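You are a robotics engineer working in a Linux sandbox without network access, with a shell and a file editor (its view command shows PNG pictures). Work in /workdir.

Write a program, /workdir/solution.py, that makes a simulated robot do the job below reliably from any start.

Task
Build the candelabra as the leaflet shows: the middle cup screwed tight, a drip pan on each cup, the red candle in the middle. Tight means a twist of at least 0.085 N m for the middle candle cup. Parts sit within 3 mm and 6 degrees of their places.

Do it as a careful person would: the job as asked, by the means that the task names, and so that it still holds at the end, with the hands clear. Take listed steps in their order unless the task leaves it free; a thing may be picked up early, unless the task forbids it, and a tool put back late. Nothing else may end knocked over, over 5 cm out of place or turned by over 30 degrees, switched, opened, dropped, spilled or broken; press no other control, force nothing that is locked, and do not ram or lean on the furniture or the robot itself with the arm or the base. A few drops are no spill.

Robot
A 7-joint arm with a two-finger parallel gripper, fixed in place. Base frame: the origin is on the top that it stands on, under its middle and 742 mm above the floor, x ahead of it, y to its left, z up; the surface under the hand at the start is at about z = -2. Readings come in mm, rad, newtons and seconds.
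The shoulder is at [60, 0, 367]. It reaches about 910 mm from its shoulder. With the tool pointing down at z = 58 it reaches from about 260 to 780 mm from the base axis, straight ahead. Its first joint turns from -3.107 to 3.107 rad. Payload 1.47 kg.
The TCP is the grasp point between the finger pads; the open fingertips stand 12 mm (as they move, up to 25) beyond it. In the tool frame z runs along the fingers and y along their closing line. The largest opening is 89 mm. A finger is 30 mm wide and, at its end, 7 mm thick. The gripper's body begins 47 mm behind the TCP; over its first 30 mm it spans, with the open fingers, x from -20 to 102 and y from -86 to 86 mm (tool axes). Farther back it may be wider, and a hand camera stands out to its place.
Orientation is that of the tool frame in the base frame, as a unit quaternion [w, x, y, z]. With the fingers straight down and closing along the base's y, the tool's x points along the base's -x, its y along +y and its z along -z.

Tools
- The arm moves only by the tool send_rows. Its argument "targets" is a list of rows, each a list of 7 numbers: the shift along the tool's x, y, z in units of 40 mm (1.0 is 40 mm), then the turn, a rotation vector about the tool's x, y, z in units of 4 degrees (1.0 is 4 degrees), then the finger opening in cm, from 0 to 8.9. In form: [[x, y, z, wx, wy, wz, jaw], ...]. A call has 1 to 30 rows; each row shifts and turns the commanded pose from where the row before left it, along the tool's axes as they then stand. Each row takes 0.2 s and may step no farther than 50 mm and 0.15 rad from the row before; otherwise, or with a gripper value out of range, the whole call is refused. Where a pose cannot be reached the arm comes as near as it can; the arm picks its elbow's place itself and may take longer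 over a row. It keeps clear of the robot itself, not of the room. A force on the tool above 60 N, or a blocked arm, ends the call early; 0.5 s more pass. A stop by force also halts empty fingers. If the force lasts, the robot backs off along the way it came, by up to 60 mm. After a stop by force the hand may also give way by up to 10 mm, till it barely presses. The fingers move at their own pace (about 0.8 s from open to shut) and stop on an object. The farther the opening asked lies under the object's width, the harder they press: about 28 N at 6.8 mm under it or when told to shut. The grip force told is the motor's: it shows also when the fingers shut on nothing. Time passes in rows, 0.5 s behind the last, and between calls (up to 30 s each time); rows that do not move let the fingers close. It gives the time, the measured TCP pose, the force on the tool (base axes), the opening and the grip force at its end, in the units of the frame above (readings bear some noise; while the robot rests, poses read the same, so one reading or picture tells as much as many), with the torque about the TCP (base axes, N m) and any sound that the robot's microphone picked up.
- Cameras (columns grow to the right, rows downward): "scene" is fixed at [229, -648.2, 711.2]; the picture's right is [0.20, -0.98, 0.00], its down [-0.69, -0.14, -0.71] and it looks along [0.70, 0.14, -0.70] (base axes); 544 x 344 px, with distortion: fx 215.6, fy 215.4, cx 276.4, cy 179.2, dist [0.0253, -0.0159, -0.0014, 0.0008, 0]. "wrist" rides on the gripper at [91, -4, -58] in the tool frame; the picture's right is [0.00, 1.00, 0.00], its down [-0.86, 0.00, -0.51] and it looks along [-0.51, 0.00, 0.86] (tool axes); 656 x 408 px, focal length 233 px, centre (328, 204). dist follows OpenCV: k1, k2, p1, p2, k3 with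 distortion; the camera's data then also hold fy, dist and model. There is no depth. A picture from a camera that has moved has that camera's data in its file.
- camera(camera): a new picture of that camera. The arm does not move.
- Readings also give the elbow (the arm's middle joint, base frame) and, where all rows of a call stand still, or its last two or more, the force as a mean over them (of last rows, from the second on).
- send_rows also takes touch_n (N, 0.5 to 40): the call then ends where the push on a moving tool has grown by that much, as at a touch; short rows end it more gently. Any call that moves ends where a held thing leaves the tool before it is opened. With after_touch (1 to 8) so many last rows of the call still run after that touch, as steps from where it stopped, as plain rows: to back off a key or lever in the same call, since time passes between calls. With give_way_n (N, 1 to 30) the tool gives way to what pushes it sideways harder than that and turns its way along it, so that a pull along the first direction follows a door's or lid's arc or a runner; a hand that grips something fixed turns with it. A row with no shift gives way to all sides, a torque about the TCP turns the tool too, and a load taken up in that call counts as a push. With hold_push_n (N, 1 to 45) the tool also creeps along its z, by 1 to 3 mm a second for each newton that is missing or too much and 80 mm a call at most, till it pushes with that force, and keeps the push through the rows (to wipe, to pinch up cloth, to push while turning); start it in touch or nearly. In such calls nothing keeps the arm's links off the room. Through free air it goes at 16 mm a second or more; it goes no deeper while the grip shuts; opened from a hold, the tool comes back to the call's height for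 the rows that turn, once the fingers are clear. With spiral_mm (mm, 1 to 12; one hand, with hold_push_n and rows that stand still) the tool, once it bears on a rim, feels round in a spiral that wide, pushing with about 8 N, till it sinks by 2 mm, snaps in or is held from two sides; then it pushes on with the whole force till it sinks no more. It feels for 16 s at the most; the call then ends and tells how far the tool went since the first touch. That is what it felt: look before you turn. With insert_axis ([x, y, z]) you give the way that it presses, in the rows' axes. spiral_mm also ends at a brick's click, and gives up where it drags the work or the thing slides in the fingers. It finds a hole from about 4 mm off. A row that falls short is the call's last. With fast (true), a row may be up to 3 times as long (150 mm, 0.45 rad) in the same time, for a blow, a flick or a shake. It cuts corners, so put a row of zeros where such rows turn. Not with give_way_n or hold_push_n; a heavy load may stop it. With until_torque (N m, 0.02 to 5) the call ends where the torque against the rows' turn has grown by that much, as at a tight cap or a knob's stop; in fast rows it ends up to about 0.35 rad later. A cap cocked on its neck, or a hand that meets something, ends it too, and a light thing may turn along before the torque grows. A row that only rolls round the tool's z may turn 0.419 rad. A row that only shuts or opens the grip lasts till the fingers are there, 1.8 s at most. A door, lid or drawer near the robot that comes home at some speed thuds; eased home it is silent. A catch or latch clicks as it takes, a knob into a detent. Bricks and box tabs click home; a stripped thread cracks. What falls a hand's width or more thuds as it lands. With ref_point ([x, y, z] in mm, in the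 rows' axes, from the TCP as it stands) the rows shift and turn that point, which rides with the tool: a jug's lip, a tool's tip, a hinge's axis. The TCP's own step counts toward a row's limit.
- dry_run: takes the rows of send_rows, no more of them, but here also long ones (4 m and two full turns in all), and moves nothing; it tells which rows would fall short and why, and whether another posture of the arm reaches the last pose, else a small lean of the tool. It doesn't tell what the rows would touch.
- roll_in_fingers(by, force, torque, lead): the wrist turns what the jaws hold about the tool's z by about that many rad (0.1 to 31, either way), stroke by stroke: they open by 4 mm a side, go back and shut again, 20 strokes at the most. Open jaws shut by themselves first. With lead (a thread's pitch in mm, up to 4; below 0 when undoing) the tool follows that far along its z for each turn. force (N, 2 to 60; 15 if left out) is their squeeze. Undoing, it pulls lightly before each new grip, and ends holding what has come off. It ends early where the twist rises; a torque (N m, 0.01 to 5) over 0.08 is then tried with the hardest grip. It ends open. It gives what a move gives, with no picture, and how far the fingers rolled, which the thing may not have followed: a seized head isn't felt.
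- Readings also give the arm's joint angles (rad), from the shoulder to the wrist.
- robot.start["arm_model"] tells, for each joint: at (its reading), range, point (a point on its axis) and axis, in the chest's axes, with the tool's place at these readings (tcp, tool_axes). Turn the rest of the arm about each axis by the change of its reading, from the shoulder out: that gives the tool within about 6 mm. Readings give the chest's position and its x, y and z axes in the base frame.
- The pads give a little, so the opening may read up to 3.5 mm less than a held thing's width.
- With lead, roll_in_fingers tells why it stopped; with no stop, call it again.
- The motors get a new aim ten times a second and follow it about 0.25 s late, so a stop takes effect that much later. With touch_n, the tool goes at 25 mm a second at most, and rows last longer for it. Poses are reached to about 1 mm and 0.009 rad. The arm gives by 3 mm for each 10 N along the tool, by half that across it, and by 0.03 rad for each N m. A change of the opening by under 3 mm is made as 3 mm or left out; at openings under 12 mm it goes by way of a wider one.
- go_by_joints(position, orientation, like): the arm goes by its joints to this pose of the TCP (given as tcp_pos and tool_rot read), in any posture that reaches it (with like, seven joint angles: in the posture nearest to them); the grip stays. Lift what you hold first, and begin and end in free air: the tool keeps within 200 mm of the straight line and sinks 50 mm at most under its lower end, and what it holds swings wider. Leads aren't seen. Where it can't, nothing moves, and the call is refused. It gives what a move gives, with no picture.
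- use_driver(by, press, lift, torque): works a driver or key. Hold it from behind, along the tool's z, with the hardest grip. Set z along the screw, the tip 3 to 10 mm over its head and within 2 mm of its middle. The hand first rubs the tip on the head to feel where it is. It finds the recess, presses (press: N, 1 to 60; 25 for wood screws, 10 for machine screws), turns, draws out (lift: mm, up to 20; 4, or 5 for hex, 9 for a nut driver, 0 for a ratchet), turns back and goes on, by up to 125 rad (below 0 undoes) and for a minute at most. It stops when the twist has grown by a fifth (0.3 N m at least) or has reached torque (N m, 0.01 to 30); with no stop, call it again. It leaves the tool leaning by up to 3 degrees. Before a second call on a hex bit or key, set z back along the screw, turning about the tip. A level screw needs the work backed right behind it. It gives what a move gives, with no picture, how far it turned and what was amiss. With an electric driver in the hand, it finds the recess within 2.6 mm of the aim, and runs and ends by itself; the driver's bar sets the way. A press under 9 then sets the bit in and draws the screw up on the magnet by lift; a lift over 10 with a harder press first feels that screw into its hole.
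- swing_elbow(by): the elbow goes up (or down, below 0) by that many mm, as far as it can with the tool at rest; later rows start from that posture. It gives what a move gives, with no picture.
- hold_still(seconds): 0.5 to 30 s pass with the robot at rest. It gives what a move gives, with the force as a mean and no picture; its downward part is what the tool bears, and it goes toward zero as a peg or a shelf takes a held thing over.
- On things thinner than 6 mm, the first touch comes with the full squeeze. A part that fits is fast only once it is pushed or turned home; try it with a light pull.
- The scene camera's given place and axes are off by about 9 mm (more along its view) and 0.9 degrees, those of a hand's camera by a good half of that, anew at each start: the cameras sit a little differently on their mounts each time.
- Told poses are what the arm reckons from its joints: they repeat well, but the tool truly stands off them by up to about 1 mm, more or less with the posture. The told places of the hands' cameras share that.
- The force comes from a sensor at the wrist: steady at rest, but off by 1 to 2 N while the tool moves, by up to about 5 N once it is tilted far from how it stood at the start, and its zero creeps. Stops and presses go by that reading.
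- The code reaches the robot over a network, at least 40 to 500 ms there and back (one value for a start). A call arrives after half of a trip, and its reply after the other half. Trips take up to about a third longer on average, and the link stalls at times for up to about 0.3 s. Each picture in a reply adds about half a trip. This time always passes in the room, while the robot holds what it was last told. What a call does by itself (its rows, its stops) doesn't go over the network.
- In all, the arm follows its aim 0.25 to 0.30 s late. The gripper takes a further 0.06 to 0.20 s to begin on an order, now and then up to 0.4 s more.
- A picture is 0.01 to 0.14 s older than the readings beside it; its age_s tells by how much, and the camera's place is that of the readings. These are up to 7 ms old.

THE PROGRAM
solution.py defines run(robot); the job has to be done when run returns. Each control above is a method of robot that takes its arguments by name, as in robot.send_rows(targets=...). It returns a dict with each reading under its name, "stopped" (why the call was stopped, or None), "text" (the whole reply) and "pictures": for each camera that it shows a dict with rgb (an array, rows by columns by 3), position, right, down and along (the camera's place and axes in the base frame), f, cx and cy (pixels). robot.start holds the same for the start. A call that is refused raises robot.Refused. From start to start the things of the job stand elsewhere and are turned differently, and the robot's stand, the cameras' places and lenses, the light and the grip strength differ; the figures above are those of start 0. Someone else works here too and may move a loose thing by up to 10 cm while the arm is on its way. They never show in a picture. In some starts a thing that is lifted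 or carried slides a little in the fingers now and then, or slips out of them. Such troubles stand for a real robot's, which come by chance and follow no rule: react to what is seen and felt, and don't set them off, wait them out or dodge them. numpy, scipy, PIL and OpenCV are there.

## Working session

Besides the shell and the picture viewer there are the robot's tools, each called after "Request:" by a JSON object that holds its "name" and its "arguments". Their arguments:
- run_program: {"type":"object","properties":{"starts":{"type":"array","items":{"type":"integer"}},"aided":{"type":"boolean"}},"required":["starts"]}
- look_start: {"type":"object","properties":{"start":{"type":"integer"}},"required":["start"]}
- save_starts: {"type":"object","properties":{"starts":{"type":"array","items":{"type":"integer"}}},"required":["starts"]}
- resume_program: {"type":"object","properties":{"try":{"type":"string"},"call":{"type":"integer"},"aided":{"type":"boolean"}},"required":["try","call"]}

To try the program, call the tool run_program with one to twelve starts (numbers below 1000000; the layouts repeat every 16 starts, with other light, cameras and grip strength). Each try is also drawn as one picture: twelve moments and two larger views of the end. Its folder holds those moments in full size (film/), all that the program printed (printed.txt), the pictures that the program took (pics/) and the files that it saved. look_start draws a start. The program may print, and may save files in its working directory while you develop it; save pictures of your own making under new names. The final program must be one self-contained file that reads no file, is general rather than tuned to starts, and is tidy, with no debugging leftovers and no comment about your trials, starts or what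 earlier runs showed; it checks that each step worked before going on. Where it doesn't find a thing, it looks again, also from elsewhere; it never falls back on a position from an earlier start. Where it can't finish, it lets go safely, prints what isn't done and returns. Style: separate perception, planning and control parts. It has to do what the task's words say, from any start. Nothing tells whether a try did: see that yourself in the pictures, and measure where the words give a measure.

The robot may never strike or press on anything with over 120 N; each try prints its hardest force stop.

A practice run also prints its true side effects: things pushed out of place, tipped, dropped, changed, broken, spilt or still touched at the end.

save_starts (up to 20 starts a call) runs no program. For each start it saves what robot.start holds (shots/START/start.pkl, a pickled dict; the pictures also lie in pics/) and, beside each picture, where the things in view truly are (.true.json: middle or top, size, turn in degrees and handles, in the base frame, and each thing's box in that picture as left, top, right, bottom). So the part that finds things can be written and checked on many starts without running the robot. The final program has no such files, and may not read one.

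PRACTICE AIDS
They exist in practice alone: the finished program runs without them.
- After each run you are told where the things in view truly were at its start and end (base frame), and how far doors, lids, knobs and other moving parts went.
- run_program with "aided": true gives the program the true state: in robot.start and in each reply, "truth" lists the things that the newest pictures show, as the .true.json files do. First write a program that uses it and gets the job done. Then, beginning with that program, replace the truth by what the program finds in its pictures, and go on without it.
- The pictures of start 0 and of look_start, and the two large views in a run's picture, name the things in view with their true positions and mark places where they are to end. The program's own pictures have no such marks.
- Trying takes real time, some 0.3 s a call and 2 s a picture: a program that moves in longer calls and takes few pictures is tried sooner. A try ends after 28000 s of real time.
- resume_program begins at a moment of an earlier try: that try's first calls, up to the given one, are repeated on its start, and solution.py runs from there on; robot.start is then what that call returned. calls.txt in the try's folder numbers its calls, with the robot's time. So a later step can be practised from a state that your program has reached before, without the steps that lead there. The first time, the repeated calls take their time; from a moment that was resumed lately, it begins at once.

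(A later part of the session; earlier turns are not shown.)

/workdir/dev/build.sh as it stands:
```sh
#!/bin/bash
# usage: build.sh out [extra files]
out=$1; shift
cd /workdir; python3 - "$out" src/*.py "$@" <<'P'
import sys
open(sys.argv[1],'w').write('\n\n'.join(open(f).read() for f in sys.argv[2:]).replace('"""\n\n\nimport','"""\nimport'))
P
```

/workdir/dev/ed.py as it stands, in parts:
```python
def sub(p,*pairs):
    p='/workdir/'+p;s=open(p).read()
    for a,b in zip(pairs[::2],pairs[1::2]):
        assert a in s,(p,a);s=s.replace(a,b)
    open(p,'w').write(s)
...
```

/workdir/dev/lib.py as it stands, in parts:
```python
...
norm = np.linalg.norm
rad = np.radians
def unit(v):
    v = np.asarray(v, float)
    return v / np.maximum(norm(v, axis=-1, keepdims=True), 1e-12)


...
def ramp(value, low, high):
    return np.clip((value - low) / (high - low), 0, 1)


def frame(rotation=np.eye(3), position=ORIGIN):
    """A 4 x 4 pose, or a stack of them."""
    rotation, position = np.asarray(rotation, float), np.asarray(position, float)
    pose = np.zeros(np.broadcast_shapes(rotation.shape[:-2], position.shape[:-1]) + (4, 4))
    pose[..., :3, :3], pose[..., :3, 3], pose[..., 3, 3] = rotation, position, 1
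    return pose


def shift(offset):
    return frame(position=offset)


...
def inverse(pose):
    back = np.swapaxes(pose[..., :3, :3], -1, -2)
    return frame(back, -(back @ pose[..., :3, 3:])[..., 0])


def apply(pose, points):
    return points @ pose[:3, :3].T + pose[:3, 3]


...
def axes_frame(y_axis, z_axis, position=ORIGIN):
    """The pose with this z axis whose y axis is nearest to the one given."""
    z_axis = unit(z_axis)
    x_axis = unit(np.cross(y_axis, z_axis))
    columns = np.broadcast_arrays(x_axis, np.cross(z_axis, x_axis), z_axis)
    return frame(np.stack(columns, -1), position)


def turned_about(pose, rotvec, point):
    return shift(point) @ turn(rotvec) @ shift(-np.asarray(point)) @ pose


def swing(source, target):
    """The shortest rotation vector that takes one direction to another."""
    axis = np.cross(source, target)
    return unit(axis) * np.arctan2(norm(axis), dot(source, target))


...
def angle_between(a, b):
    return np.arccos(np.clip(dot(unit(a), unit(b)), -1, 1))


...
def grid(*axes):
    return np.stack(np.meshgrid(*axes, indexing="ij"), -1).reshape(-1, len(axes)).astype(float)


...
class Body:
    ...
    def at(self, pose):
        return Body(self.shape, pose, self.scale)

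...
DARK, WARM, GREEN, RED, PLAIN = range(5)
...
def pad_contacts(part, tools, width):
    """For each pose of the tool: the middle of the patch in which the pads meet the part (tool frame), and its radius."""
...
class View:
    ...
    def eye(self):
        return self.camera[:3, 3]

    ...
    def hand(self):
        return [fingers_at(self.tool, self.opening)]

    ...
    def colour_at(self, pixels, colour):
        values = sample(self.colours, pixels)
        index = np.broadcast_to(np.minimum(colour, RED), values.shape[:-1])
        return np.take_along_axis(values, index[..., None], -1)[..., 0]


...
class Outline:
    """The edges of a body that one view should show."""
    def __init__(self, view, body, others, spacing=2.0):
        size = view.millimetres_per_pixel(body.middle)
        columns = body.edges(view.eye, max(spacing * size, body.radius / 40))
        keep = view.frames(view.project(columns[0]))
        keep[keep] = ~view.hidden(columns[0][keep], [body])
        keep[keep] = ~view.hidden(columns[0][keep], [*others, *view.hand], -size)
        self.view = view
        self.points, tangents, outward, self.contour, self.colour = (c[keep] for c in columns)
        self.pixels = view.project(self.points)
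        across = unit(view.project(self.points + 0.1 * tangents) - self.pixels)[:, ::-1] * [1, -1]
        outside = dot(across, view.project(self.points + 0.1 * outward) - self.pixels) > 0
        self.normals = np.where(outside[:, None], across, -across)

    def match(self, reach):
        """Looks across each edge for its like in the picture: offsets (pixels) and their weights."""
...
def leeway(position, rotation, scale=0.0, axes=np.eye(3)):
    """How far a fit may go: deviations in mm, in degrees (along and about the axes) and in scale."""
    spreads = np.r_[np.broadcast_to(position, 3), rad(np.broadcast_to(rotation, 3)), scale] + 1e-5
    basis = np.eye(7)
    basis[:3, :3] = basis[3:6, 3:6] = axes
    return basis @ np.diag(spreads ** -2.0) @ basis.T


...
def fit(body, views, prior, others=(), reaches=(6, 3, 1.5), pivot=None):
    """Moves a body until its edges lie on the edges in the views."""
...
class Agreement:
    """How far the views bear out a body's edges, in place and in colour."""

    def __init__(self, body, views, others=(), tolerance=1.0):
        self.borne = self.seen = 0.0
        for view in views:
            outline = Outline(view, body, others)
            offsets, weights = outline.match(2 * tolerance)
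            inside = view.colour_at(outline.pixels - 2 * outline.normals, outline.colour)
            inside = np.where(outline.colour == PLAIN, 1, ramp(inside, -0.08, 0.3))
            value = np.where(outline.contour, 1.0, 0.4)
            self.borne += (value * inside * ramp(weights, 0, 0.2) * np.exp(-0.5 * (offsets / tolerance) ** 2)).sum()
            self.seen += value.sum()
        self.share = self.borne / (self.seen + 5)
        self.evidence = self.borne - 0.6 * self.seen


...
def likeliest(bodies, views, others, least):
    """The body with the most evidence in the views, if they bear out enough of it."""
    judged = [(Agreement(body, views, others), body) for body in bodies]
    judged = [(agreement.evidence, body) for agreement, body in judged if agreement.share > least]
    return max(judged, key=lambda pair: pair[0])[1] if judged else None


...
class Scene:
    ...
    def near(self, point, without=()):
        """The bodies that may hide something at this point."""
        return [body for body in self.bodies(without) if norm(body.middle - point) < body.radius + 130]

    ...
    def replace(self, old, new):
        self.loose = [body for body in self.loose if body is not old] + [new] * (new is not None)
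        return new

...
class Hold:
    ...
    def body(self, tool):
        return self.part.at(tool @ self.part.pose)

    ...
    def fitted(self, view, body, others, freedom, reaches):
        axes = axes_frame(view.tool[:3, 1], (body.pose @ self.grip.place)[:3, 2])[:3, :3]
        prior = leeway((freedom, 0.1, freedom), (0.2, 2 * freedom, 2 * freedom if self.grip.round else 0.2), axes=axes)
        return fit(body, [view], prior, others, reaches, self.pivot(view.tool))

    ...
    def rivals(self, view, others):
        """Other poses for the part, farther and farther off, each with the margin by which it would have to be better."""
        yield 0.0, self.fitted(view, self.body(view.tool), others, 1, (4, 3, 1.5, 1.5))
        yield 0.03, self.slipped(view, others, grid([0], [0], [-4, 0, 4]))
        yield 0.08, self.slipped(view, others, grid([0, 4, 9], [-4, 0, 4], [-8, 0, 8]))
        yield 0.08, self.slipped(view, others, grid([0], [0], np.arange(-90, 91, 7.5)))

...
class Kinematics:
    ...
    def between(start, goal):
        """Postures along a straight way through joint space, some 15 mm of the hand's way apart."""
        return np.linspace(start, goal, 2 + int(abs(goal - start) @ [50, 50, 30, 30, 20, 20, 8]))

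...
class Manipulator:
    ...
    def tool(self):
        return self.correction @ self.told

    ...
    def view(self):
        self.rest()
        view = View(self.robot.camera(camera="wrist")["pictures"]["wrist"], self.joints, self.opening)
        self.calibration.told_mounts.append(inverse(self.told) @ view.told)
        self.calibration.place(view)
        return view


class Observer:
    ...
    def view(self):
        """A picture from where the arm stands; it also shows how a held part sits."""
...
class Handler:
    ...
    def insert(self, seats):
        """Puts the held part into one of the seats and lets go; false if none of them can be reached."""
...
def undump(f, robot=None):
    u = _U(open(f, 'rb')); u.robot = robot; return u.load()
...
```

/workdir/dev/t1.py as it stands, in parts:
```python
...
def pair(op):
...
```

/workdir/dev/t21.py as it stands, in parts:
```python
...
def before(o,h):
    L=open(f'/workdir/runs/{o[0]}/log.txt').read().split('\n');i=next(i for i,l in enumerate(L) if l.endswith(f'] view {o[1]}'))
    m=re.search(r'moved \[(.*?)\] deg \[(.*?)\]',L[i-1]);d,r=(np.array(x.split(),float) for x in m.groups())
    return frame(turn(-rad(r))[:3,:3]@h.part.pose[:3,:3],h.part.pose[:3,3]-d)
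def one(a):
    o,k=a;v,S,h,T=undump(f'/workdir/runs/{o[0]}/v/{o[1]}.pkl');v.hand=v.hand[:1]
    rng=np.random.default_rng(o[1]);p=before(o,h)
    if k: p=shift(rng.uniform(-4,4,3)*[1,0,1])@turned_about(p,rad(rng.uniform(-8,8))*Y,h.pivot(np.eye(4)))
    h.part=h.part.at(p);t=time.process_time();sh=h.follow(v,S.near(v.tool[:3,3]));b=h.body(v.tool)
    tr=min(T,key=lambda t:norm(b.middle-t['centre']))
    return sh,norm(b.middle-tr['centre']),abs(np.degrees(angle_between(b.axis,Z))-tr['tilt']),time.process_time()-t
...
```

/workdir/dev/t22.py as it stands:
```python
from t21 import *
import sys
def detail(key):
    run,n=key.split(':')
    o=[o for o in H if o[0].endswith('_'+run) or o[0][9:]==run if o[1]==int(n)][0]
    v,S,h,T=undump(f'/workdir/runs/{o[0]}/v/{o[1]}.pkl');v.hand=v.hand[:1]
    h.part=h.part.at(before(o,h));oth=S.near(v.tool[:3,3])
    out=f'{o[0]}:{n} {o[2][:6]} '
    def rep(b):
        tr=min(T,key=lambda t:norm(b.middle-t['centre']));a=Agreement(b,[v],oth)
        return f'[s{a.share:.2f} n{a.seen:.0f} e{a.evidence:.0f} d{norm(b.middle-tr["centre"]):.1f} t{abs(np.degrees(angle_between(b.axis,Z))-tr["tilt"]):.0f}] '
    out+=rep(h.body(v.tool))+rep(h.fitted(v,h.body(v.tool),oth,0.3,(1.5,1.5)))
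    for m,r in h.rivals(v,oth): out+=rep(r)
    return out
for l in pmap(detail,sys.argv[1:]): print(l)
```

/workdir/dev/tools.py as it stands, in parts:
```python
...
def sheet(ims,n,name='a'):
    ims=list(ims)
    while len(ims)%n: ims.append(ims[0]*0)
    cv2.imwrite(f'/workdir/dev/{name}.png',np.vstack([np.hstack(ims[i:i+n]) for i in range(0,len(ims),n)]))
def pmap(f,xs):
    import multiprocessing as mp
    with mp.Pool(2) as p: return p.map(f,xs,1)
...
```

```bash
cd /workdir/dev; ls -la a.png; timeout 300 python3 vv.py 024_start1:27 024_start2:205 023_start4:216 024_start8:53 024_start14:77 023_start4:80; ls -la a.png
```

```text
-rw-r--r-- 1 agent agent 4267718 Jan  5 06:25 a.png
-rw-r--r-- 1 agent agent 4267718 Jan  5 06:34 a.png
```

View /workdir/dev/a.png

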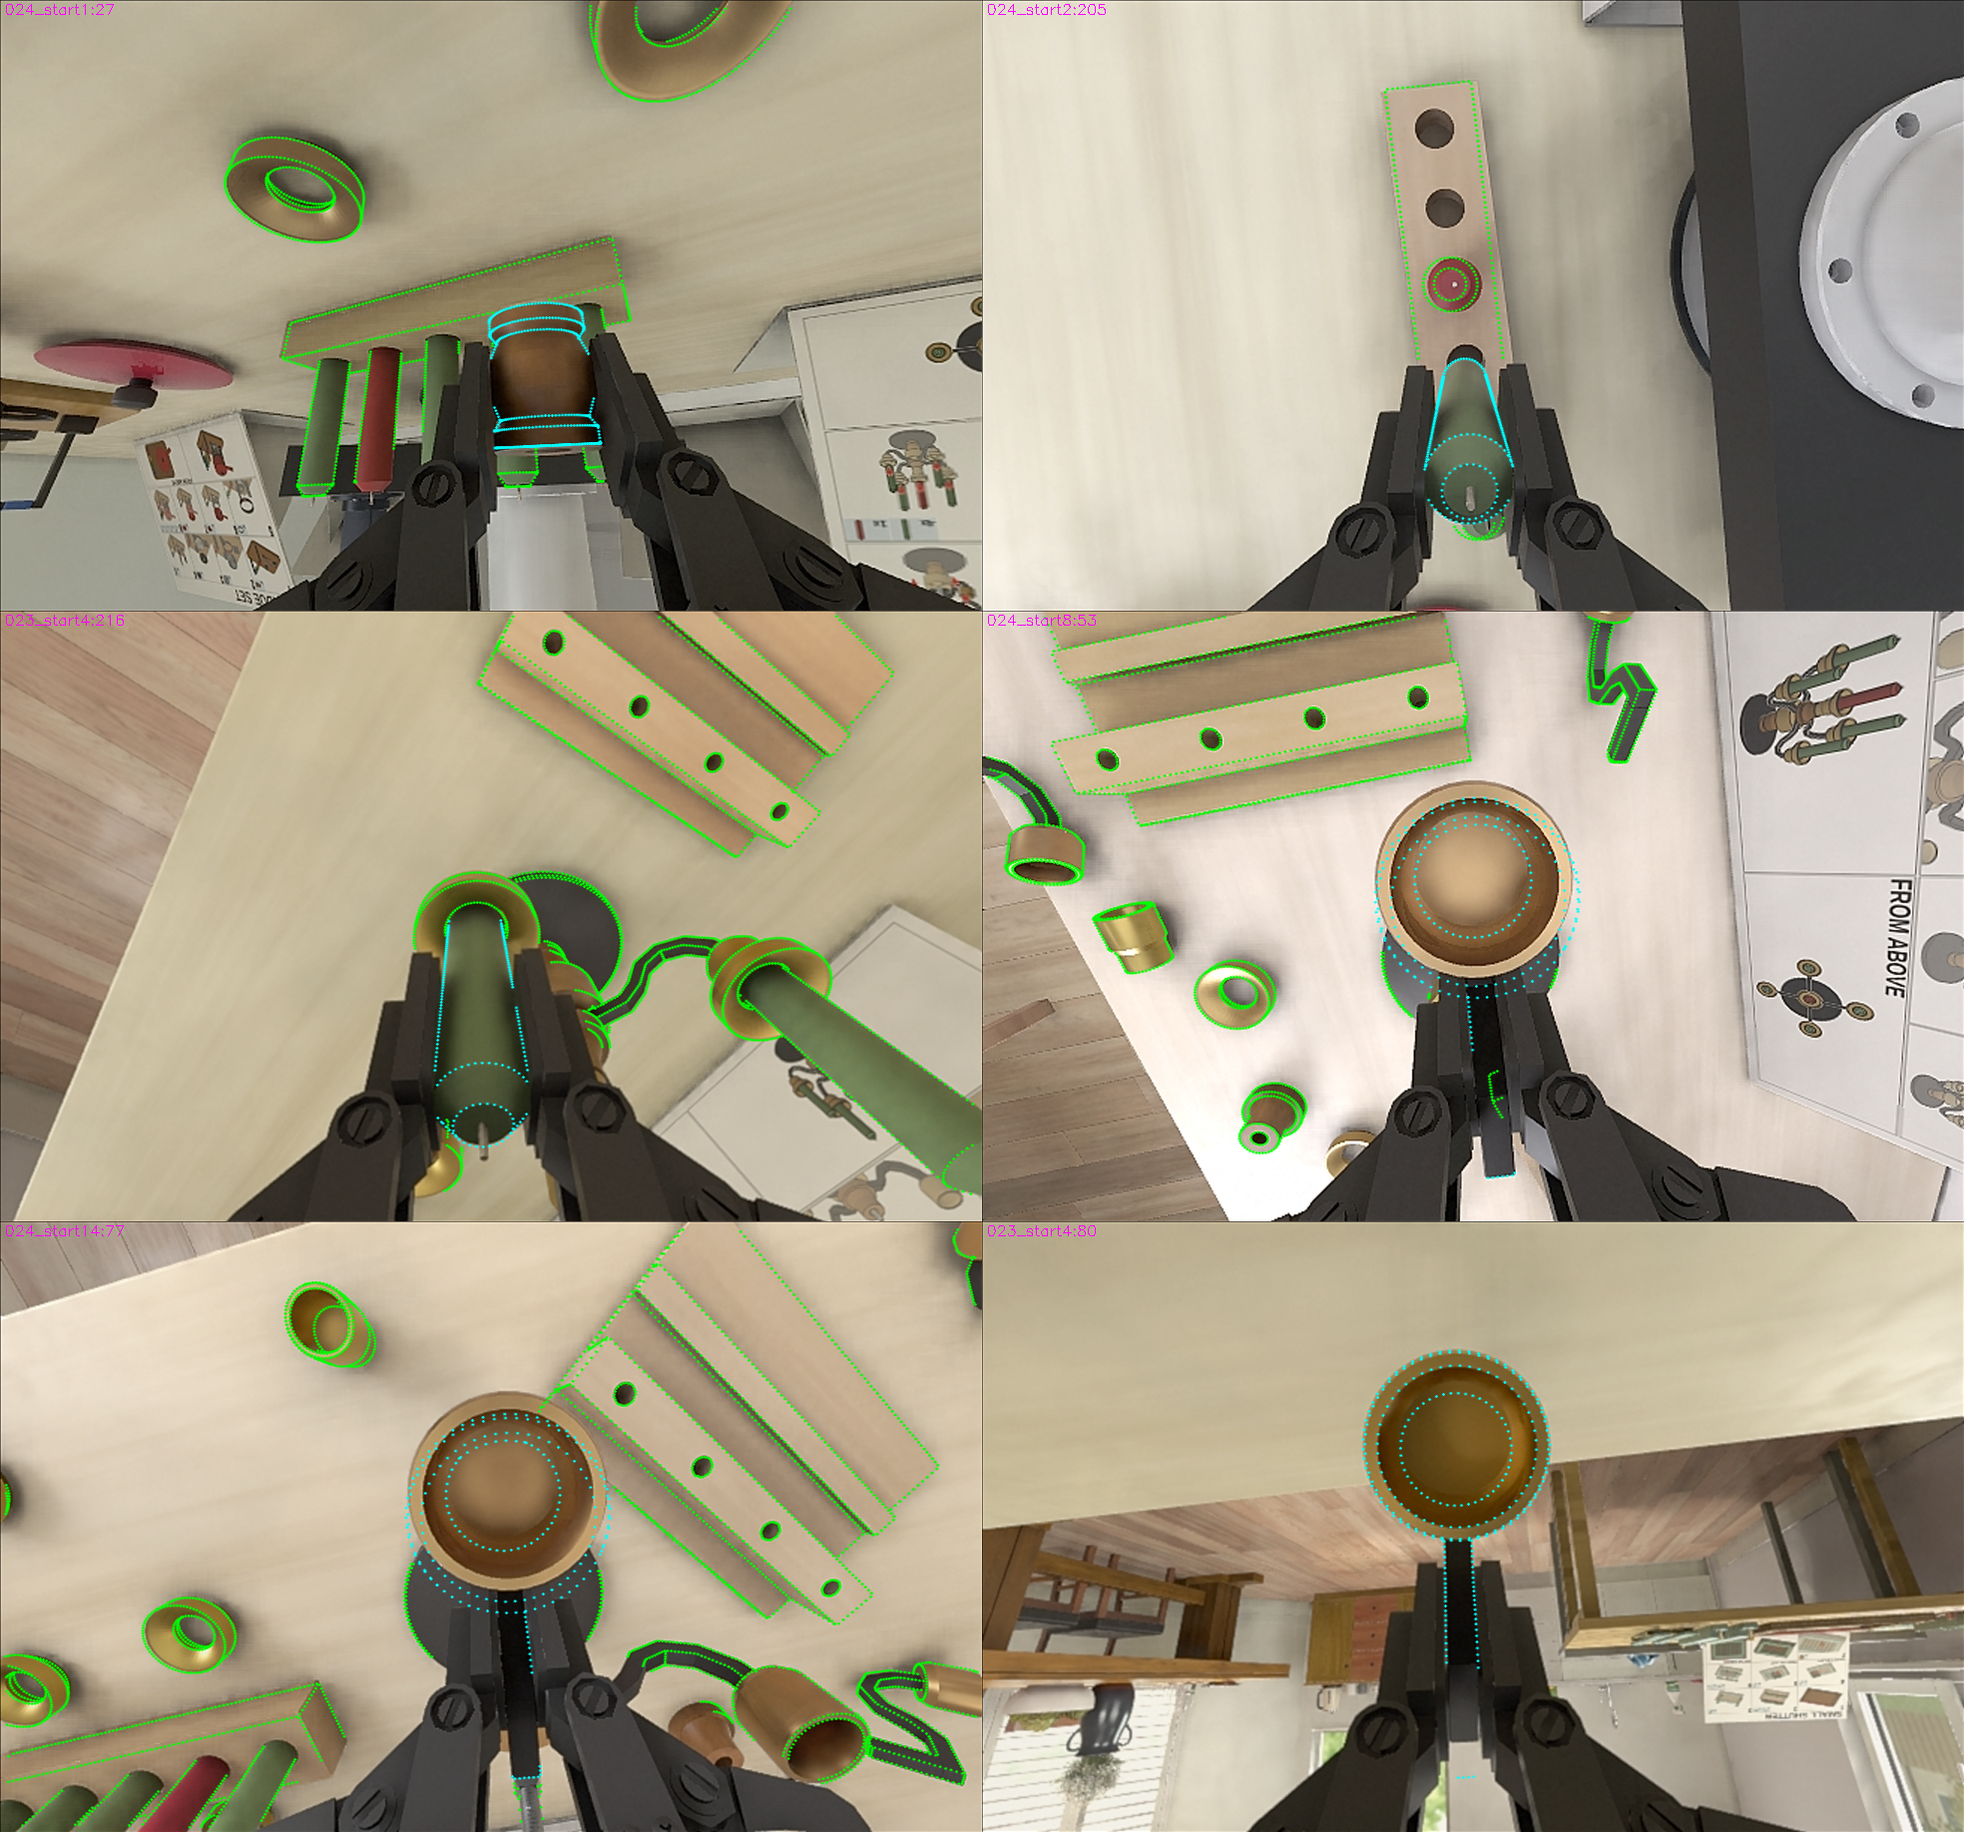

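```bash
cd /workdir/dev; sed -i 's/a=Agreement(b,\[v\],oth)/a=Agreement(b,[v],oth,float(os.environ.get("TOL",1)))/' t22.py; TOL=2 timeout 500 python3 t22.py 1:27 12:22 4:215 4:216 2:205 2:206 8:53 8:54 8:55 14:77 4:80; cat holdset.py; sed -n 40,94p ../src/30_view.py; grep -n "def likeliest" -A10 ../src/34_search.py
```

```text
024_start1:27 column [s0.56 n290 e-8 d0.3 t0] [s0.58 n292 e-2 d0.2 t0] [s0.59 n291 e-0 d0.3 t0] [s0.76 n279 e50 d3.5 t5] [s0.77 n279 e50 d3.5 t5] [s0.76 n280 e50 d3.5 t5] 
024_start12:22 column [s0.59 n338 e-0 d0.5 t0] [s0.63 n336 e12 d0.3 t0] [s0.63 n334 e13 d0.5 t0] [s0.82 n320 e74 d3.8 t5] [s0.82 n320 e75 d3.8 t5] [s0.82 n320 e74 d3.8 t5] 
023_start4:215 green  [s0.70 n175 e22 d1.2 t0] [s0.71 n180 e23 d1.1 t0] [s0.70 n179 e22 d1.2 t0] [s0.72 n179 e25 d1.1 t0] [s0.77 n180 e35 d1.6 t0] [s0.77 n196 e38 d38.2 t53] 
023_start4:216 green  [s0.62 n137 e6 d0.9 t1] [s0.58 n149 e0 d0.8 t1] [s0.61 n139 e4 d0.2 t0] [s0.65 n134 e11 d1.4 t1] [s0.68 n127 e13 d1.8 t1] [s0.77 n194 e38 d38.0 t53] 
024_start2:205 green  [s0.33 n190 e-50 d1.2 t1] [s0.35 n201 e-49 d1.0 t1] [s0.34 n201 e-52 d1.1 t1] [s0.35 n192 e-46 d1.2 t0] [s0.76 n201 e35 d10.5 t12] [s0.58 n155 e0 d21.2 t31] 
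024_start2:206 green  [s0.48 n201 e-22 d1.2 t0] [s0.49 n201 e-21 d1.2 t0] [s0.48 n201 e-21 d1.3 t0] [s0.49 n201 e-20 d1.4 t0] [s0.69 n201 e21 d11.8 t16] [s0.49 n201 e-20 d1.4 t0] 
024_start8:53 arm [s0.29 n169 e-51 d2.4 t4] [s0.31 n143 e-40 d2.4 t3] [s0.37 n145 e-32 d2.5 t2] [s0.65 n152 e11 d1.5 t3] [s0.76 n159 e30 d7.3 t5] [s0.65 n152 e11 d1.6 t3] 
024_start8:54 arm [s0.37 n146 e-32 d2.0 t2] [s0.37 n145 e-32 d2.0 t1] [s0.38 n145 e-30 d2.1 t1] [s0.67 n150 e14 d5.3 t3] [s0.76 n158 e30 d8.1 t6] [s0.67 n151 e15 d5.3 t3] 
024_start8:55 arm [s0.28 n156 e-48 d10.2 t8] [s0.29 n156 e-47 d10.2 t8] [s0.31 n157 e-43 d10.1 t7] [s0.63 n184 e9 d12.8 t3] [s0.73 n204 e30 d10.7 t1] [s0.69 n202 e23 d6.1 t8] 
024_start14:77 arm [s0.33 n147 e-39 d3.2 t2] [s0.32 n147 e-39 d3.3 t2] [s0.36 n149 e-34 d3.0 t1] [s0.65 n156 e12 d5.6 t3] [s0.66 n156 e12 d5.6 t3] [s0.65 n156 e11 d5.6 t3] 
023_start4:80 arm [s0.10 n171 e-85 d19.6 t0] [s0.10 n172 e-86 d19.6 t0] [s0.11 n171 e-84 d19.6 t0] [s0.29 n149 e-45 d17.6 t6] [s0.79 n182 e39 d4.7 t7] [s0.71 n188 e24 d11.6 t16] 
from tools import *
import glob,re
NM={'column':'wooden column','hub':'brass hub','arm':'candle arm','collar':'flanged wooden collar'}
out=[]
for d in sorted(glob.glob('/workdir/runs/02[34]_start*')):
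    prev=None
    for l in open(d+'/log.txt'):
        if '] hold ' in l and 'seen' in l: prev=l
        elif '] view' in l and prev:
            m=re.search(r'hold (\S+) .*moved \[(.*?)\] deg \[(.*?)\] <([a-z ]+) \[.*?tilt=(\S+) (?:.*err=\[(.*?)\] tilt=(\S+))?',prev);prev=None
            f=lambda s:np.array(s.split(),float)
            out.append((d.split('/')[-1],int(l.split()[2]),m[4],float(m[1]),norm(f(m[2])),norm(f(m[3])),norm(f(m[6])) if m[6] else -1,abs(float(m[5])-float(m[7])) if m[6] else -1))
pickle.dump(out,open('holdset.pkl','wb'))
for o in out:
    if o[6]>2.6 or o[7]>2.5 or o[3]<.55 or o[5]>4: print(*[round(x,1 if i!=3 else 2) if isinstance(x,float) else x for i,x in enumerate(o)],end='; ')
print(len(out))
        result = np.zeros(len(points), bool)
        for body in bodies:
            result |= body.crossed(points, rays, 0.5 + 3 * max(-depth, 0), lengths, depth)
        return result

    def uncovered(self, bodies):
        """An image that is 1 where neither the hand nor these bodies show."""
        mask = np.ones(self.rgb.shape[:2], np.uint8)
        for body in [*self.hand, *bodies]:
            for solid in body.shape.solids:
                points = body.point(apply(solid.pose, solid.surface(20)))
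                points = points[dot(points - self.eye, self.camera[:3, 2]) > 15]
                if len(points):
                    cv2.fillConvexPoly(mask, cv2.convexHull(self.project(points).astype(np.int32)), 0)
        mask[[0, -1]] = mask[:, [0, -1]] = 0
        return cv2.erode(mask, np.ones((7, 7), np.uint8))

    @cached_property
    def clear(self):
        return self.uncovered([])

    @cached_property
    def image(self):
        return cv2.GaussianBlur(self.rgb.astype(np.float32), (0, 0), 0.7)

    @cached_property
    def features(self):
        """The rays to distinctive spots, and how each spot looks."""
        sift = cv2.SIFT_create(1200, contrastThreshold=0.02, enable_precise_upscale=True)
        spots, looks = sift.detectAndCompute(cv2.cvtColor(self.rgb, cv2.COLOR_RGB2GRAY), self.clear)
        if not spots:
            return (), ()
        return self.directions(np.array([spot.pt for spot in spots])), unit(np.sqrt(looks)).astype(np.float32)

    def set_table_colour(self, colour):
        self.table_colour = colour
        vars(self).pop("colours", None)

    @cached_property
    def colours(self):
        """How well each pixel fits DARK, WARM, GREEN and RED, judged against the table's colour."""
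        level = np.log((self.image + 8) / (self.table_colour + 8).astype(np.float32))
        warmth, redness = level[..., 0] - level[..., 2], level[..., 0] - level[..., 1]
        light = np.maximum(self.image[..., 0], self.image[..., 1])
        shade = light / np.percentile(light[::4, ::4], 80)
        red = ramp(redness, 0.3, 0.55) * ramp(redness - 0.5 * warmth, 0.0, 0.15)
        green = ramp(-redness, 0.04, 0.13) * ramp(0.5 * warmth - redness, 0.05, 0.15)
        warm = ramp(warmth + 0.5 * redness, 0.14, 0.65)
        dark = ramp(shade, 0.68, 0.48) * ramp(warmth, 0.35, 0.15) * (1 - green)
        return cv2.merge([channel.astype(np.float32) for channel in (dark, warm, green, red)])

    def colour_at(self, pixels, colour):
        values = sample(self.colours, pixels)
        index = np.broadcast_to(np.minimum(colour, RED), values.shape[:-1])
        return np.take_along_axis(values, index[..., None], -1)[..., 0]
53:def likeliest(bodies, views, others, least):
54-    """The body with the most evidence in the views, if they bear out enough of it."""
55-    judged = [(Agreement(body, views, others), body) for body in bodies]
56-    judged = [(agreement.evidence, body) for agreement, body in judged if agreement.share > least]
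57-    return max(judged, key=lambda pair: pair[0])[1] if judged else None
58-
59-
60-def leaflet_faces(pose, across, views):
61-    """Each view's picture of a leaflet's face at this pose, and where the view shows that face."""
62-    points = apply(pose, across[:, None, None] * Y + np.arange(25, 240, 2.5)[:, None] * (Z - LEAFLET_LEAN * X))
63-    for view in views:
```

```bash
cd /workdir/dev; cat > t23.py <<'E'
from t21 import *
import sys
def detail(key):
    run,n=key.split(':')
    o=[o for o in H if o[0][9:]==run if o[1]==int(n)][0]
    v,S,h,T=undump(f'/workdir/runs/{o[0]}/v/{o[1]}.pkl');v.hand=v.hand[:1]
    h.part=h.part.at(before(o,h));oth=S.near(v.tool[:3,3])
    b0=h.fitted(v,h.body(v.tool),oth,0.3,(1.5,1.5));b1=likeliest([r for m,r in h.rivals(v,oth)],[v],oth,-1)
    px=Outline(v,b0,oth).pixels;c=(px.min(0)+px.max(0))/2;k=220/(np.ptp(px,axis=0).max()/2+14);ims=[]
    for b in (b0,b1):
        M=np.c_[np.eye(2)*k,np.array([150,220])-k*c]
        im=cv2.warpAffine((255*(v.rgb[:,:,::-1]/255.)**.65).astype(np.uint8),M,(300,440),flags=cv2.INTER_CUBIC)
        ol=Outline(v,b,oth);off,w=ol.match(2);ins=ramp(v.colour_at(ol.pixels-2*ol.normals,ol.colour),-.08,.3);e=ramp(w,0,.2)*np.exp(-.5*off**2)
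        for p,i,ee,ct in zip(ol.pixels,ins,e,ol.contour):
            col=(0,255,0) if i*ee>.5 else (255,0,0) if ee>.5 else (0,0,255)
            cv2.circle(im,tuple(((p*k+M[:,2])*16).astype(int)),22 if ct else 12,col,-1,cv2.LINE_AA,4)
        ims.append(im)
    return ims
sheet(sum(pmap(detail,sys.argv[1:]),[]),4)
E
timeout 500 python3 t23.py 1:27 12:22 4:216 2:205
```

```text
(no output)
```

View /workdir/dev/a.png

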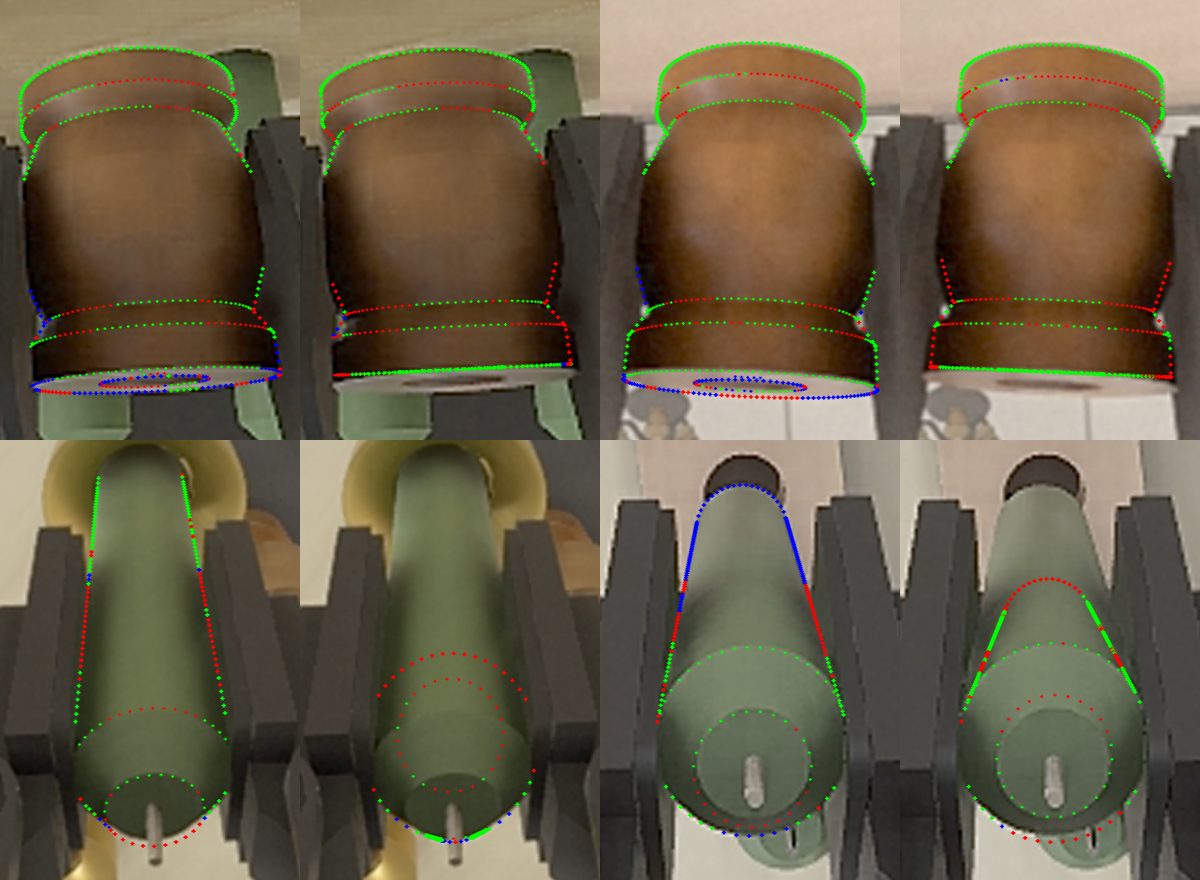

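```bash
cd /workdir; cat dev/ed.py; python3 - <<'E'
import sys;sys.path.insert(0,'dev')
from ed import *
sub('30_view',"""        self.normals = np.where(outside[:, None], across, -across)
""","""        self.normals = np.where(outside[:, None], across, -across)
        self.lengths = np.sin(angle_between(tangents, self.points - view.eye))
""")
sub('30_view',"""    def __init__(self, body, views, others=(), tolerance=1.0):
        self.borne""","""    def __init__(self, body, views, others=(), tolerance=1.0, off_colour=0.2):
        self.borne""")
sub('30_view',"""            inside = np.where(outline.colour == PLAIN, 1, ramp(inside, -0.08, 0.3))
            value = np.where(outline.contour, 1.0, 0.4)
""","""            inside = np.where(outline.colour == PLAIN, 1, np.interp(inside, (0, 0.3), (off_colour, 1)))
            value = np.where(outline.contour, 1.15, 0.45) * outline.lengths
""")
E
cat > src/38_hold.py <<'E'
class Hold:
    """A part between the fingers, with its pose in the tool's frame."""

    def __init__(self, part, grip):
        place = part.pose @ grip.place
        point = part.point(grip.place[:3, 3])
        self.grip, self.width, self.certain = grip, part.scale * grip.width, True
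        if grip.round:
            squaring = swing(place[:3, 2], unit(place[:3, 2] * [1, 0, 1]))
        else:
            squaring = swing(place[:3, 1], np.sign(place[1, 1]) * Y)
        self.part = part.at(shift(-point[1] * Y) @ turned_about(part.pose, squaring, point))

    def body(self, tool):
        return self.part.at(tool @ self.part.pose)

    def pivot(self, tool):
        """The point about which the part can swivel."""
        return apply(tool, pad_contacts(self.part, np.eye(4)[None], self.width)[0][0])

    def best_fit(self, view, others, guesses, freedom, reaches):
        """Fits each guess, within what the fingers allow; returns the best and how far the view bears it out."""
        fits, pivot = [], self.pivot(view.tool)
        for guess in guesses:
            axes = axes_frame(view.tool[:3, 1], (guess.pose @ self.grip.place)[:3, 2])[:3, :3]
            prior = leeway((freedom, 0.1, freedom), (0.2, 2 * freedom, 2 * freedom if self.grip.round else 0.2), axes=axes)
            body = fit(guess, [view], prior, others, reaches, pivot)
            fits.append((body, Agreement(body, [view], others, 1.3, 0.7)))
        return max(fits, key=lambda pair: pair[1].evidence)

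    def slipped(self, view, others, slips):
        """The best fit near the poses into which these slides (down, sideways) and swivels would bring the part."""
        body, pivot, closing = self.body(view.tool), self.pivot(view.tool), view.tool[:3, 1]
        down = unit(closing[2] * closing - Z)
        guesses = [body.at(shift(drop * down + side * np.cross(closing, down)) @ turned_about(body.pose, rad(angle) * closing, pivot))
                   for drop, side, angle in slips]
        widest = np.clip(4 * view.focal / norm(body.surface - view.eye, axis=1).min(), 8, 24)
        body, _ = self.best_fit(view, others, guesses, 4, (widest, widest / 2, 4, 2, 1.5))
        nearest = np.average(body.surface, 0, norm(body.surface - view.eye, axis=1) ** -12.0)
        guesses = [body.at(turned_about(body.pose, angle * closing, nearest)) for angle in rad(np.arange(-12, 13, 1.5))]
        return self.best_fit(view, others, guesses, 2, (3, 1.5, 1.5))

    def follow(self, view, others):
        """Takes up how the part now sits in the fingers; the farther it seems to have slipped, the better that has to fit."""
        body = self.body(view.tool)
        best, agreement = self.best_fit(view, others, [body], 1, (4, 3, 1.5, 1.5))
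        for doubtful, slips in ((0.85, grid([0], [0], [-4, 0, 4])), (0.72, grid([0, 4, 9], [-4, 0, 4], [-8, 0, 8])),
                                (0.62, grid([0], [0], np.arange(-90, 91, 7.5)))):
            if agreement.share < doubtful:
                rival, challenge = self.slipped(view, others, slips)
                margin = 0.03 * np.sqrt(norm(rival.surface - best.surface, axis=1).mean())
                if challenge.share > agreement.share + margin and challenge.evidence > agreement.evidence + 100 * margin:
                    best, agreement = rival, challenge
        self.certain = agreement.share > 0.5
        if self.certain:
            self.part = best.at(inverse(view.tool) @ best.pose)
        return agreement.share
E
dev/build.sh dev/lib.py dev/debug.py; cd dev; timeout 570 python3 t21.py
```

```text
def sub(p,*pairs):
    p='/workdir/'+p;s=open(p).read()
    for a,b in zip(pairs[::2],pairs[1::2]):
        assert a in s,(p,a);s=s.replace(a,b)
    open(p,'w').write(s)
def between(p,a,b,new):
    p='/workdir/'+p;s=open(p).read();i=s.index(a);j=s.index(b,i+1) if b else len(s)
    open(p,'w').write(s[:i]+new+s[j:])Traceback (most recent call last):
  File "<stdin>", line 3, in <module>
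  File "/workdir/dev/ed.py", line 2, in sub
    p='/workdir/'+p;s=open(p).read()
                      ~~~~^^^
FileNotFoundError: [Errno 2] No such file or directory: '/workdir/30_view'
multiprocessing.pool.RemoteTraceback: 
"""
Traceback (most recent call last):
  File "/workdir/dev/t21.py", line 13, in one
    h.part=h.part.at(p);t=time.process_time();sh=h.follow(v,S.near(v.tool[:3,3]));b=h.body(v.tool)
                                                 ~~~~~~~~^^^^^^^^^^^^^^^^^^^^^^^^
  File "/workdir/dev/lib.py", line 2659, in _follow
    p = s.part.pose; r = _f(s, v, *a); log('hold', show(r), f'seen={Agreement(s.body(v.tool), [v], *a).seen:.0f}', 'moved', (s.part.pose - p)[:3, 3], 'deg', np.degrees(rotvec_of(s.part.pose @ inverse(p))), show(s.body(v.tool))); return r
                         ~~^^^^^^^^^^
  File "/workdir/dev/lib.py", line 1394, in follow
    best, agreement = self.best_fit(view, others, [body], 1, (4, 3, 1.5, 1.5))
                      ~~~~~~~~~~~~~^^^^^^^^^^^^^^^^^^^^^^^^^^^^^^^^^^^^^^^^^^^
  File "/workdir/dev/lib.py", line 1376, in best_fit
    fits.append((body, Agreement(body, [view], others, 1.3, 0.7)))
                       ~~~~~~~~~^^^^^^^^^^^^^^^^^^^^^^^^^^^^^^^^
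TypeError: Agreement.__init__() takes from 3 to 5 positional arguments but 6 were given
"""

The above exception was the direct cause of the following exception:

Traceback (most recent call last):
  File "/workdir/dev/t21.py", line 19, in <module>
    R=np.array(pmap(one,[(o,k) for o in set_]));print('\n'+nm,len(R),R.mean(0))
               ~~~~^^^^^^^^^^^^^^^^^^^^^^^^^^^
  File "/workdir/dev/tools.py", line 45, in pmap
    with mp.Pool(2) as p: return p.map(f,xs,1)
                                 ~~~~~^^^^^^^^
TypeError: Agreement.__init__() takes from 3 to 5 positional arguments but 6 were given
```

```bash
cd /workdir; python3 - <<'E'
import sys;sys.path.insert(0,'dev')
from ed import *
sub('src/30_view.py',"""        self.normals = np.where(outside[:, None], across, -across)
""","""        self.normals = np.where(outside[:, None], across, -across)
        self.lengths = np.sin(angle_between(tangents, self.points - view.eye))
""","""    def __init__(self, body, views, others=(), tolerance=1.0):
        self.borne""","""    def __init__(self, body, views, others=(), tolerance=1.0, off_colour=0.2):
        self.borne""","""            inside = np.where(outline.colour == PLAIN, 1, ramp(inside, -0.08, 0.3))
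            value = np.where(outline.contour, 1.0, 0.4)
""","""            inside = np.where(outline.colour == PLAIN, 1, np.interp(inside, (0, 0.3), (off_colour, 1)))
            value = np.where(outline.contour, 1.15, 0.45) * outline.lengths
""")
E
dev/build.sh dev/lib.py dev/debug.py; cd dev; timeout 570 python3 t21.py
```

```text
bad 38 [0.75 3.04 1.68 0.85]
7:186 green 0.77 3.3 0; 7:187 green 0.81 3.2 0; 1:27 colum 0.73 3.5 5; 1:28 colum 0.72 3.5 5; 1:29 colum 0.73 3.2 5; 12:23 colum 0.70 3.9 5; 12:24 colum 0.71 3.9 5; 14:77 arm 0.55 5.6 3; 5:73 arm 0.00 1.0 1; 5:259 green 0.76 3.6 0; 5:260 green 0.85 5.3 2; 5:261 green 0.86 5.1 2; 5:262 green 0.78 4.8 2; 5:289 green 0.83 5.1 2; 5:290 green 0.81 5.4 1; 8:53 arm 0.71 7.5 5; 8:54 arm 0.71 8.2 5; 8:55 arm 0.66 12.6 2; 9:221 green 0.85 3.6 0; 9:222 green 0.88 3.6 0; 9:223 green 0.82 3.5 1; 
good 171 [0.82 0.95 0.5  0.35]

pert 171 [0.82 1.16 0.62 0.4 ]
0:167 drip  0.85 0.9 3; 4:42 arm 0.79 3.4 1; 6:225 green 0.70 4.0 2; 12:197 green 0.70 7.7 6; 12:227 green 0.63 3.3 1; 14:167 drip  0.81 2.9 1; 14:196 green 0.83 2.8 0; 5:72 arm 0.83 3.9 1; 5:242 drip  0.85 3.0 2; 8:103 arm 0.85 2.8 1; 9:59 arm 0.85 2.6 2; 9:192 green 0.77 4.7 0; 9:210 green 0.84 1.1 3; 
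```

```bash
cd /workdir/dev; python3 - <<'E'
s=open('t23.py').read()
s=s.replace("b0=h.fitted(v,h.body(v.tool),oth,0.3,(1.5,1.5));b1=likeliest([r for m,r in h.rivals(v,oth)],[v],oth,-1)","b0,a0=h.best_fit(v,oth,[h.body(v.tool)],1,(4,3,1.5,1.5));s1=h.follow(v,oth);b1=h.body(v.tool);print(key,a0.share,a0.evidence,s1,Agreement(b1,[v],oth,1.3,.7).evidence)")
open('t23.py','w').write(s)
E
timeout 500 python3 t23.py 1:27 14:77 8:53 8:55
```

```text
14:77 0.3110055350835072 -45.7010202335239 0.5489764721539101 -6.1509337506754775
1:27 0.6625950150504678 18.612675699334403 0.7314829675740528 33.99594474631655
8:53 0.34577662662416236 -39.10146351500268 0.7140334082889966 23.938960758734638
8:55 0.27357214676698466 -56.29590084571049 0.6574929266116084 14.184429397159832
```

View /workdir/dev/a.png

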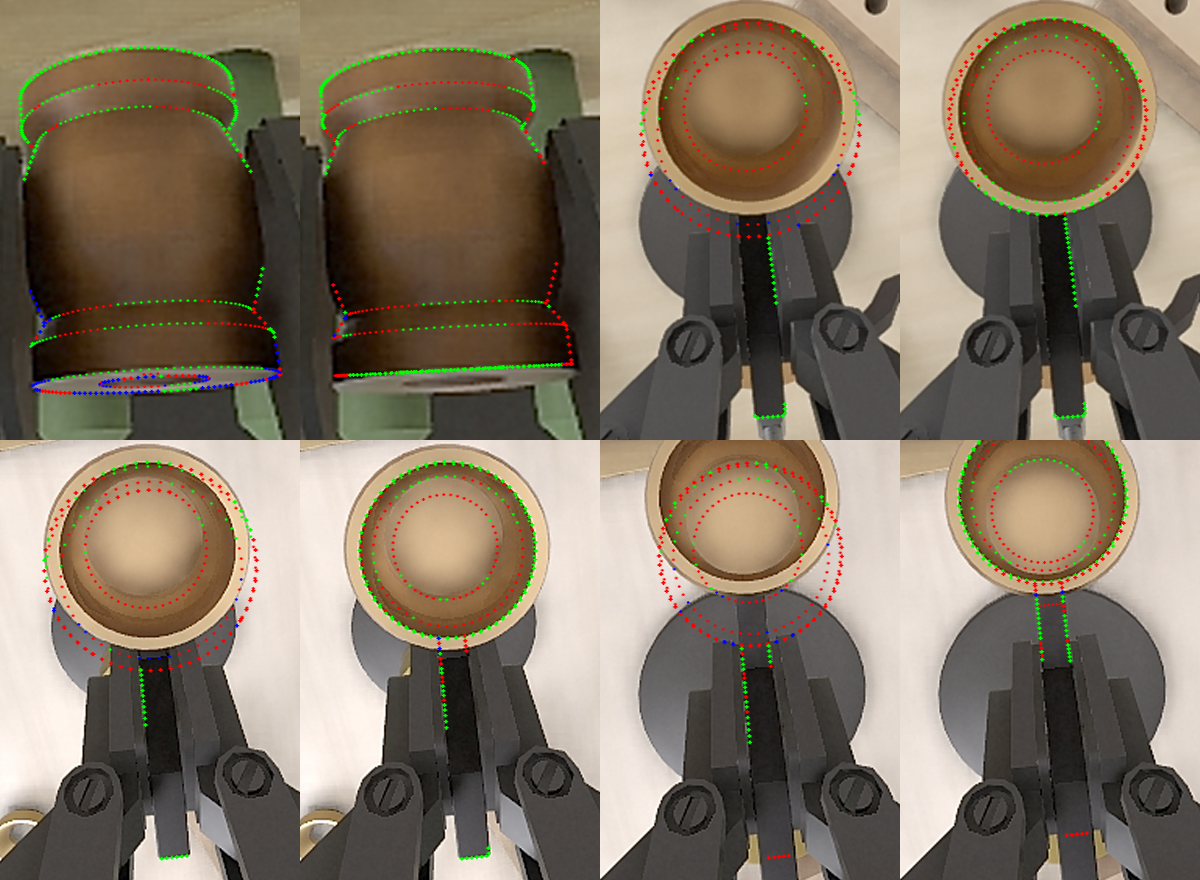

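```bash
cd /workdir; python3 - <<'E'
import sys;sys.path.insert(0,'dev')
from ed import *
sub('src/30_view.py',"""        self.lengths = np.sin(angle_between(tangents, self.points - view.eye))
""","""
    def values(self):
        \"\"\"How much each point counts: more on the contour, and less where several fall on one spot of the picture.\"\"\"
        _, spot, crowd = np.unique(self.pixels // 3 @ [1, 1000], return_inverse=True, return_counts=True)
        return np.where(self.contour, 1.4, 0.56) / crowd[spot]
""","""            value = np.where(outline.contour, 1.15, 0.45) * outline.lengths
""","""            value = outline.values()
""")
between('src/38_hold.py','    def slipped(',None,'''    def slipped(self, view, others, slips):
        """The best fit near the poses into which these slides (down, sideways) and swivels would bring the part."""
        body, pivot, closing = self.body(view.tool), self.pivot(view.tool), view.tool[:3, 1]
        down = unit(closing[2] * closing - Z)
        guesses = [body.at(shift(drop * down + side * np.cross(closing, down)) @ turned_about(body.pose, rad(angle) * closing, pivot))
                   for drop, side, angle in slips]
        widest = np.clip(4 * view.focal / norm(body.surface - view.eye, axis=1).min(), 8, 24)
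        return self.best_fit(view, others, guesses, 4, (widest, widest / 2, 4, 2, 1.5))

    def lookalike(self, view, others, body):
        """The best fit among the poses in which the end that is nearest to the camera looks much as it does in this one."""
        end = np.average(body.surface, 0, norm(body.surface - view.eye, axis=1) ** -12.0)
        guesses = [body.at(shift(depth * unit(end - view.eye)) @ turned_about(body.pose, rad(angle) * view.tool[:3, 1], end))
                   for depth, angle in grid(np.arange(-7.5, 8, 2.5), np.arange(-9, 10, 3))]
        return self.best_fit(view, others, guesses, 2, (4, 2, 1.5))

    def follow(self, view, others):
        """Takes up how the part now sits in the fingers; the farther it seems to have slipped, the better that has to fit."""
        best, agreement = self.best_fit(view, others, [self.body(view.tool)], 1, (4, 3, 1.5, 1.5))
        for doubtful, slips in self.SLIPS:
            if agreement.share < doubtful:
                rival, challenge = self.slipped(view, others, slips)
                margin = 0.03 * np.sqrt(1 + norm(rival.surface - best.surface, axis=1).mean())
                if challenge.share > agreement.share + margin and challenge.evidence > agreement.evidence + 100 * margin:
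                    best, agreement = self.lookalike(view, others, rival)
        self.certain = agreement.share > 0.5
        if self.certain:
            self.part = best.at(inverse(view.tool) @ best.pose)
        return agreement.share
''')
sub('src/38_hold.py','''tool's frame."""

''','''tool's frame."""

    SLIPS = ((0.85, grid([0], [0], [-4, 0, 4])),
             (0.72, grid([-4, 0, 4, 9], [-4, 0, 4], [-8, 0, 8])),
             (0.62, grid([0], [0], np.arange(-90, 91, 7.5))))

''')
E
dev/build.sh dev/lib.py dev/debug.py; cd dev; timeout 570 python3 t21.py
```

```text
bad 38 [0.75 2.34 1.38 0.89]
4:81 arm 0.74 4.9 7; 7:186 green 0.74 3.3 0; 7:187 green 0.80 3.2 0; 1:28 colum 0.66 3.5 5; 1:29 colum 0.66 3.2 5; 12:23 colum 0.63 3.9 5; 12:24 colum 0.66 3.9 5; 5:73 arm 0.00 1.0 1; 5:259 green 0.76 5.1 2; 5:260 green 0.84 5.3 2; 5:261 green 0.84 5.1 2; 5:262 green 0.78 4.8 2; 5:289 green 0.82 3.5 0; 5:290 green 0.81 5.4 1; 8:55 arm 0.65 3.8 3; 9:221 green 0.85 3.6 0; 9:222 green 0.88 3.6 0; 9:223 green 0.84 3.5 1; 
good 171 [0.83 0.96 0.5  0.17]
8:211 green 0.82 1.6 3; 
pert 171 [0.83 1.24 0.72 0.51]
0:40 hub 0.76 2.0 6; 0:167 drip  0.81 1.9 5; 4:42 arm 0.80 3.4 1; 6:225 green 0.67 4.0 2; 12:197 green 0.71 7.5 6; 13:54 arm 0.77 3.3 1; 14:167 drip  0.82 2.9 1; 14:196 green 0.82 5.3 2; 14:208 green 0.65 3.4 2; 2:224 green 0.74 0.8 5; 5:72 arm 0.86 3.9 1; 5:242 drip  0.85 3.0 2; 8:103 arm 0.85 3.9 2; 8:211 green 0.82 1.5 3; 9:59 arm 0.85 2.6 2; 9:192 green 0.73 4.7 0; 
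```

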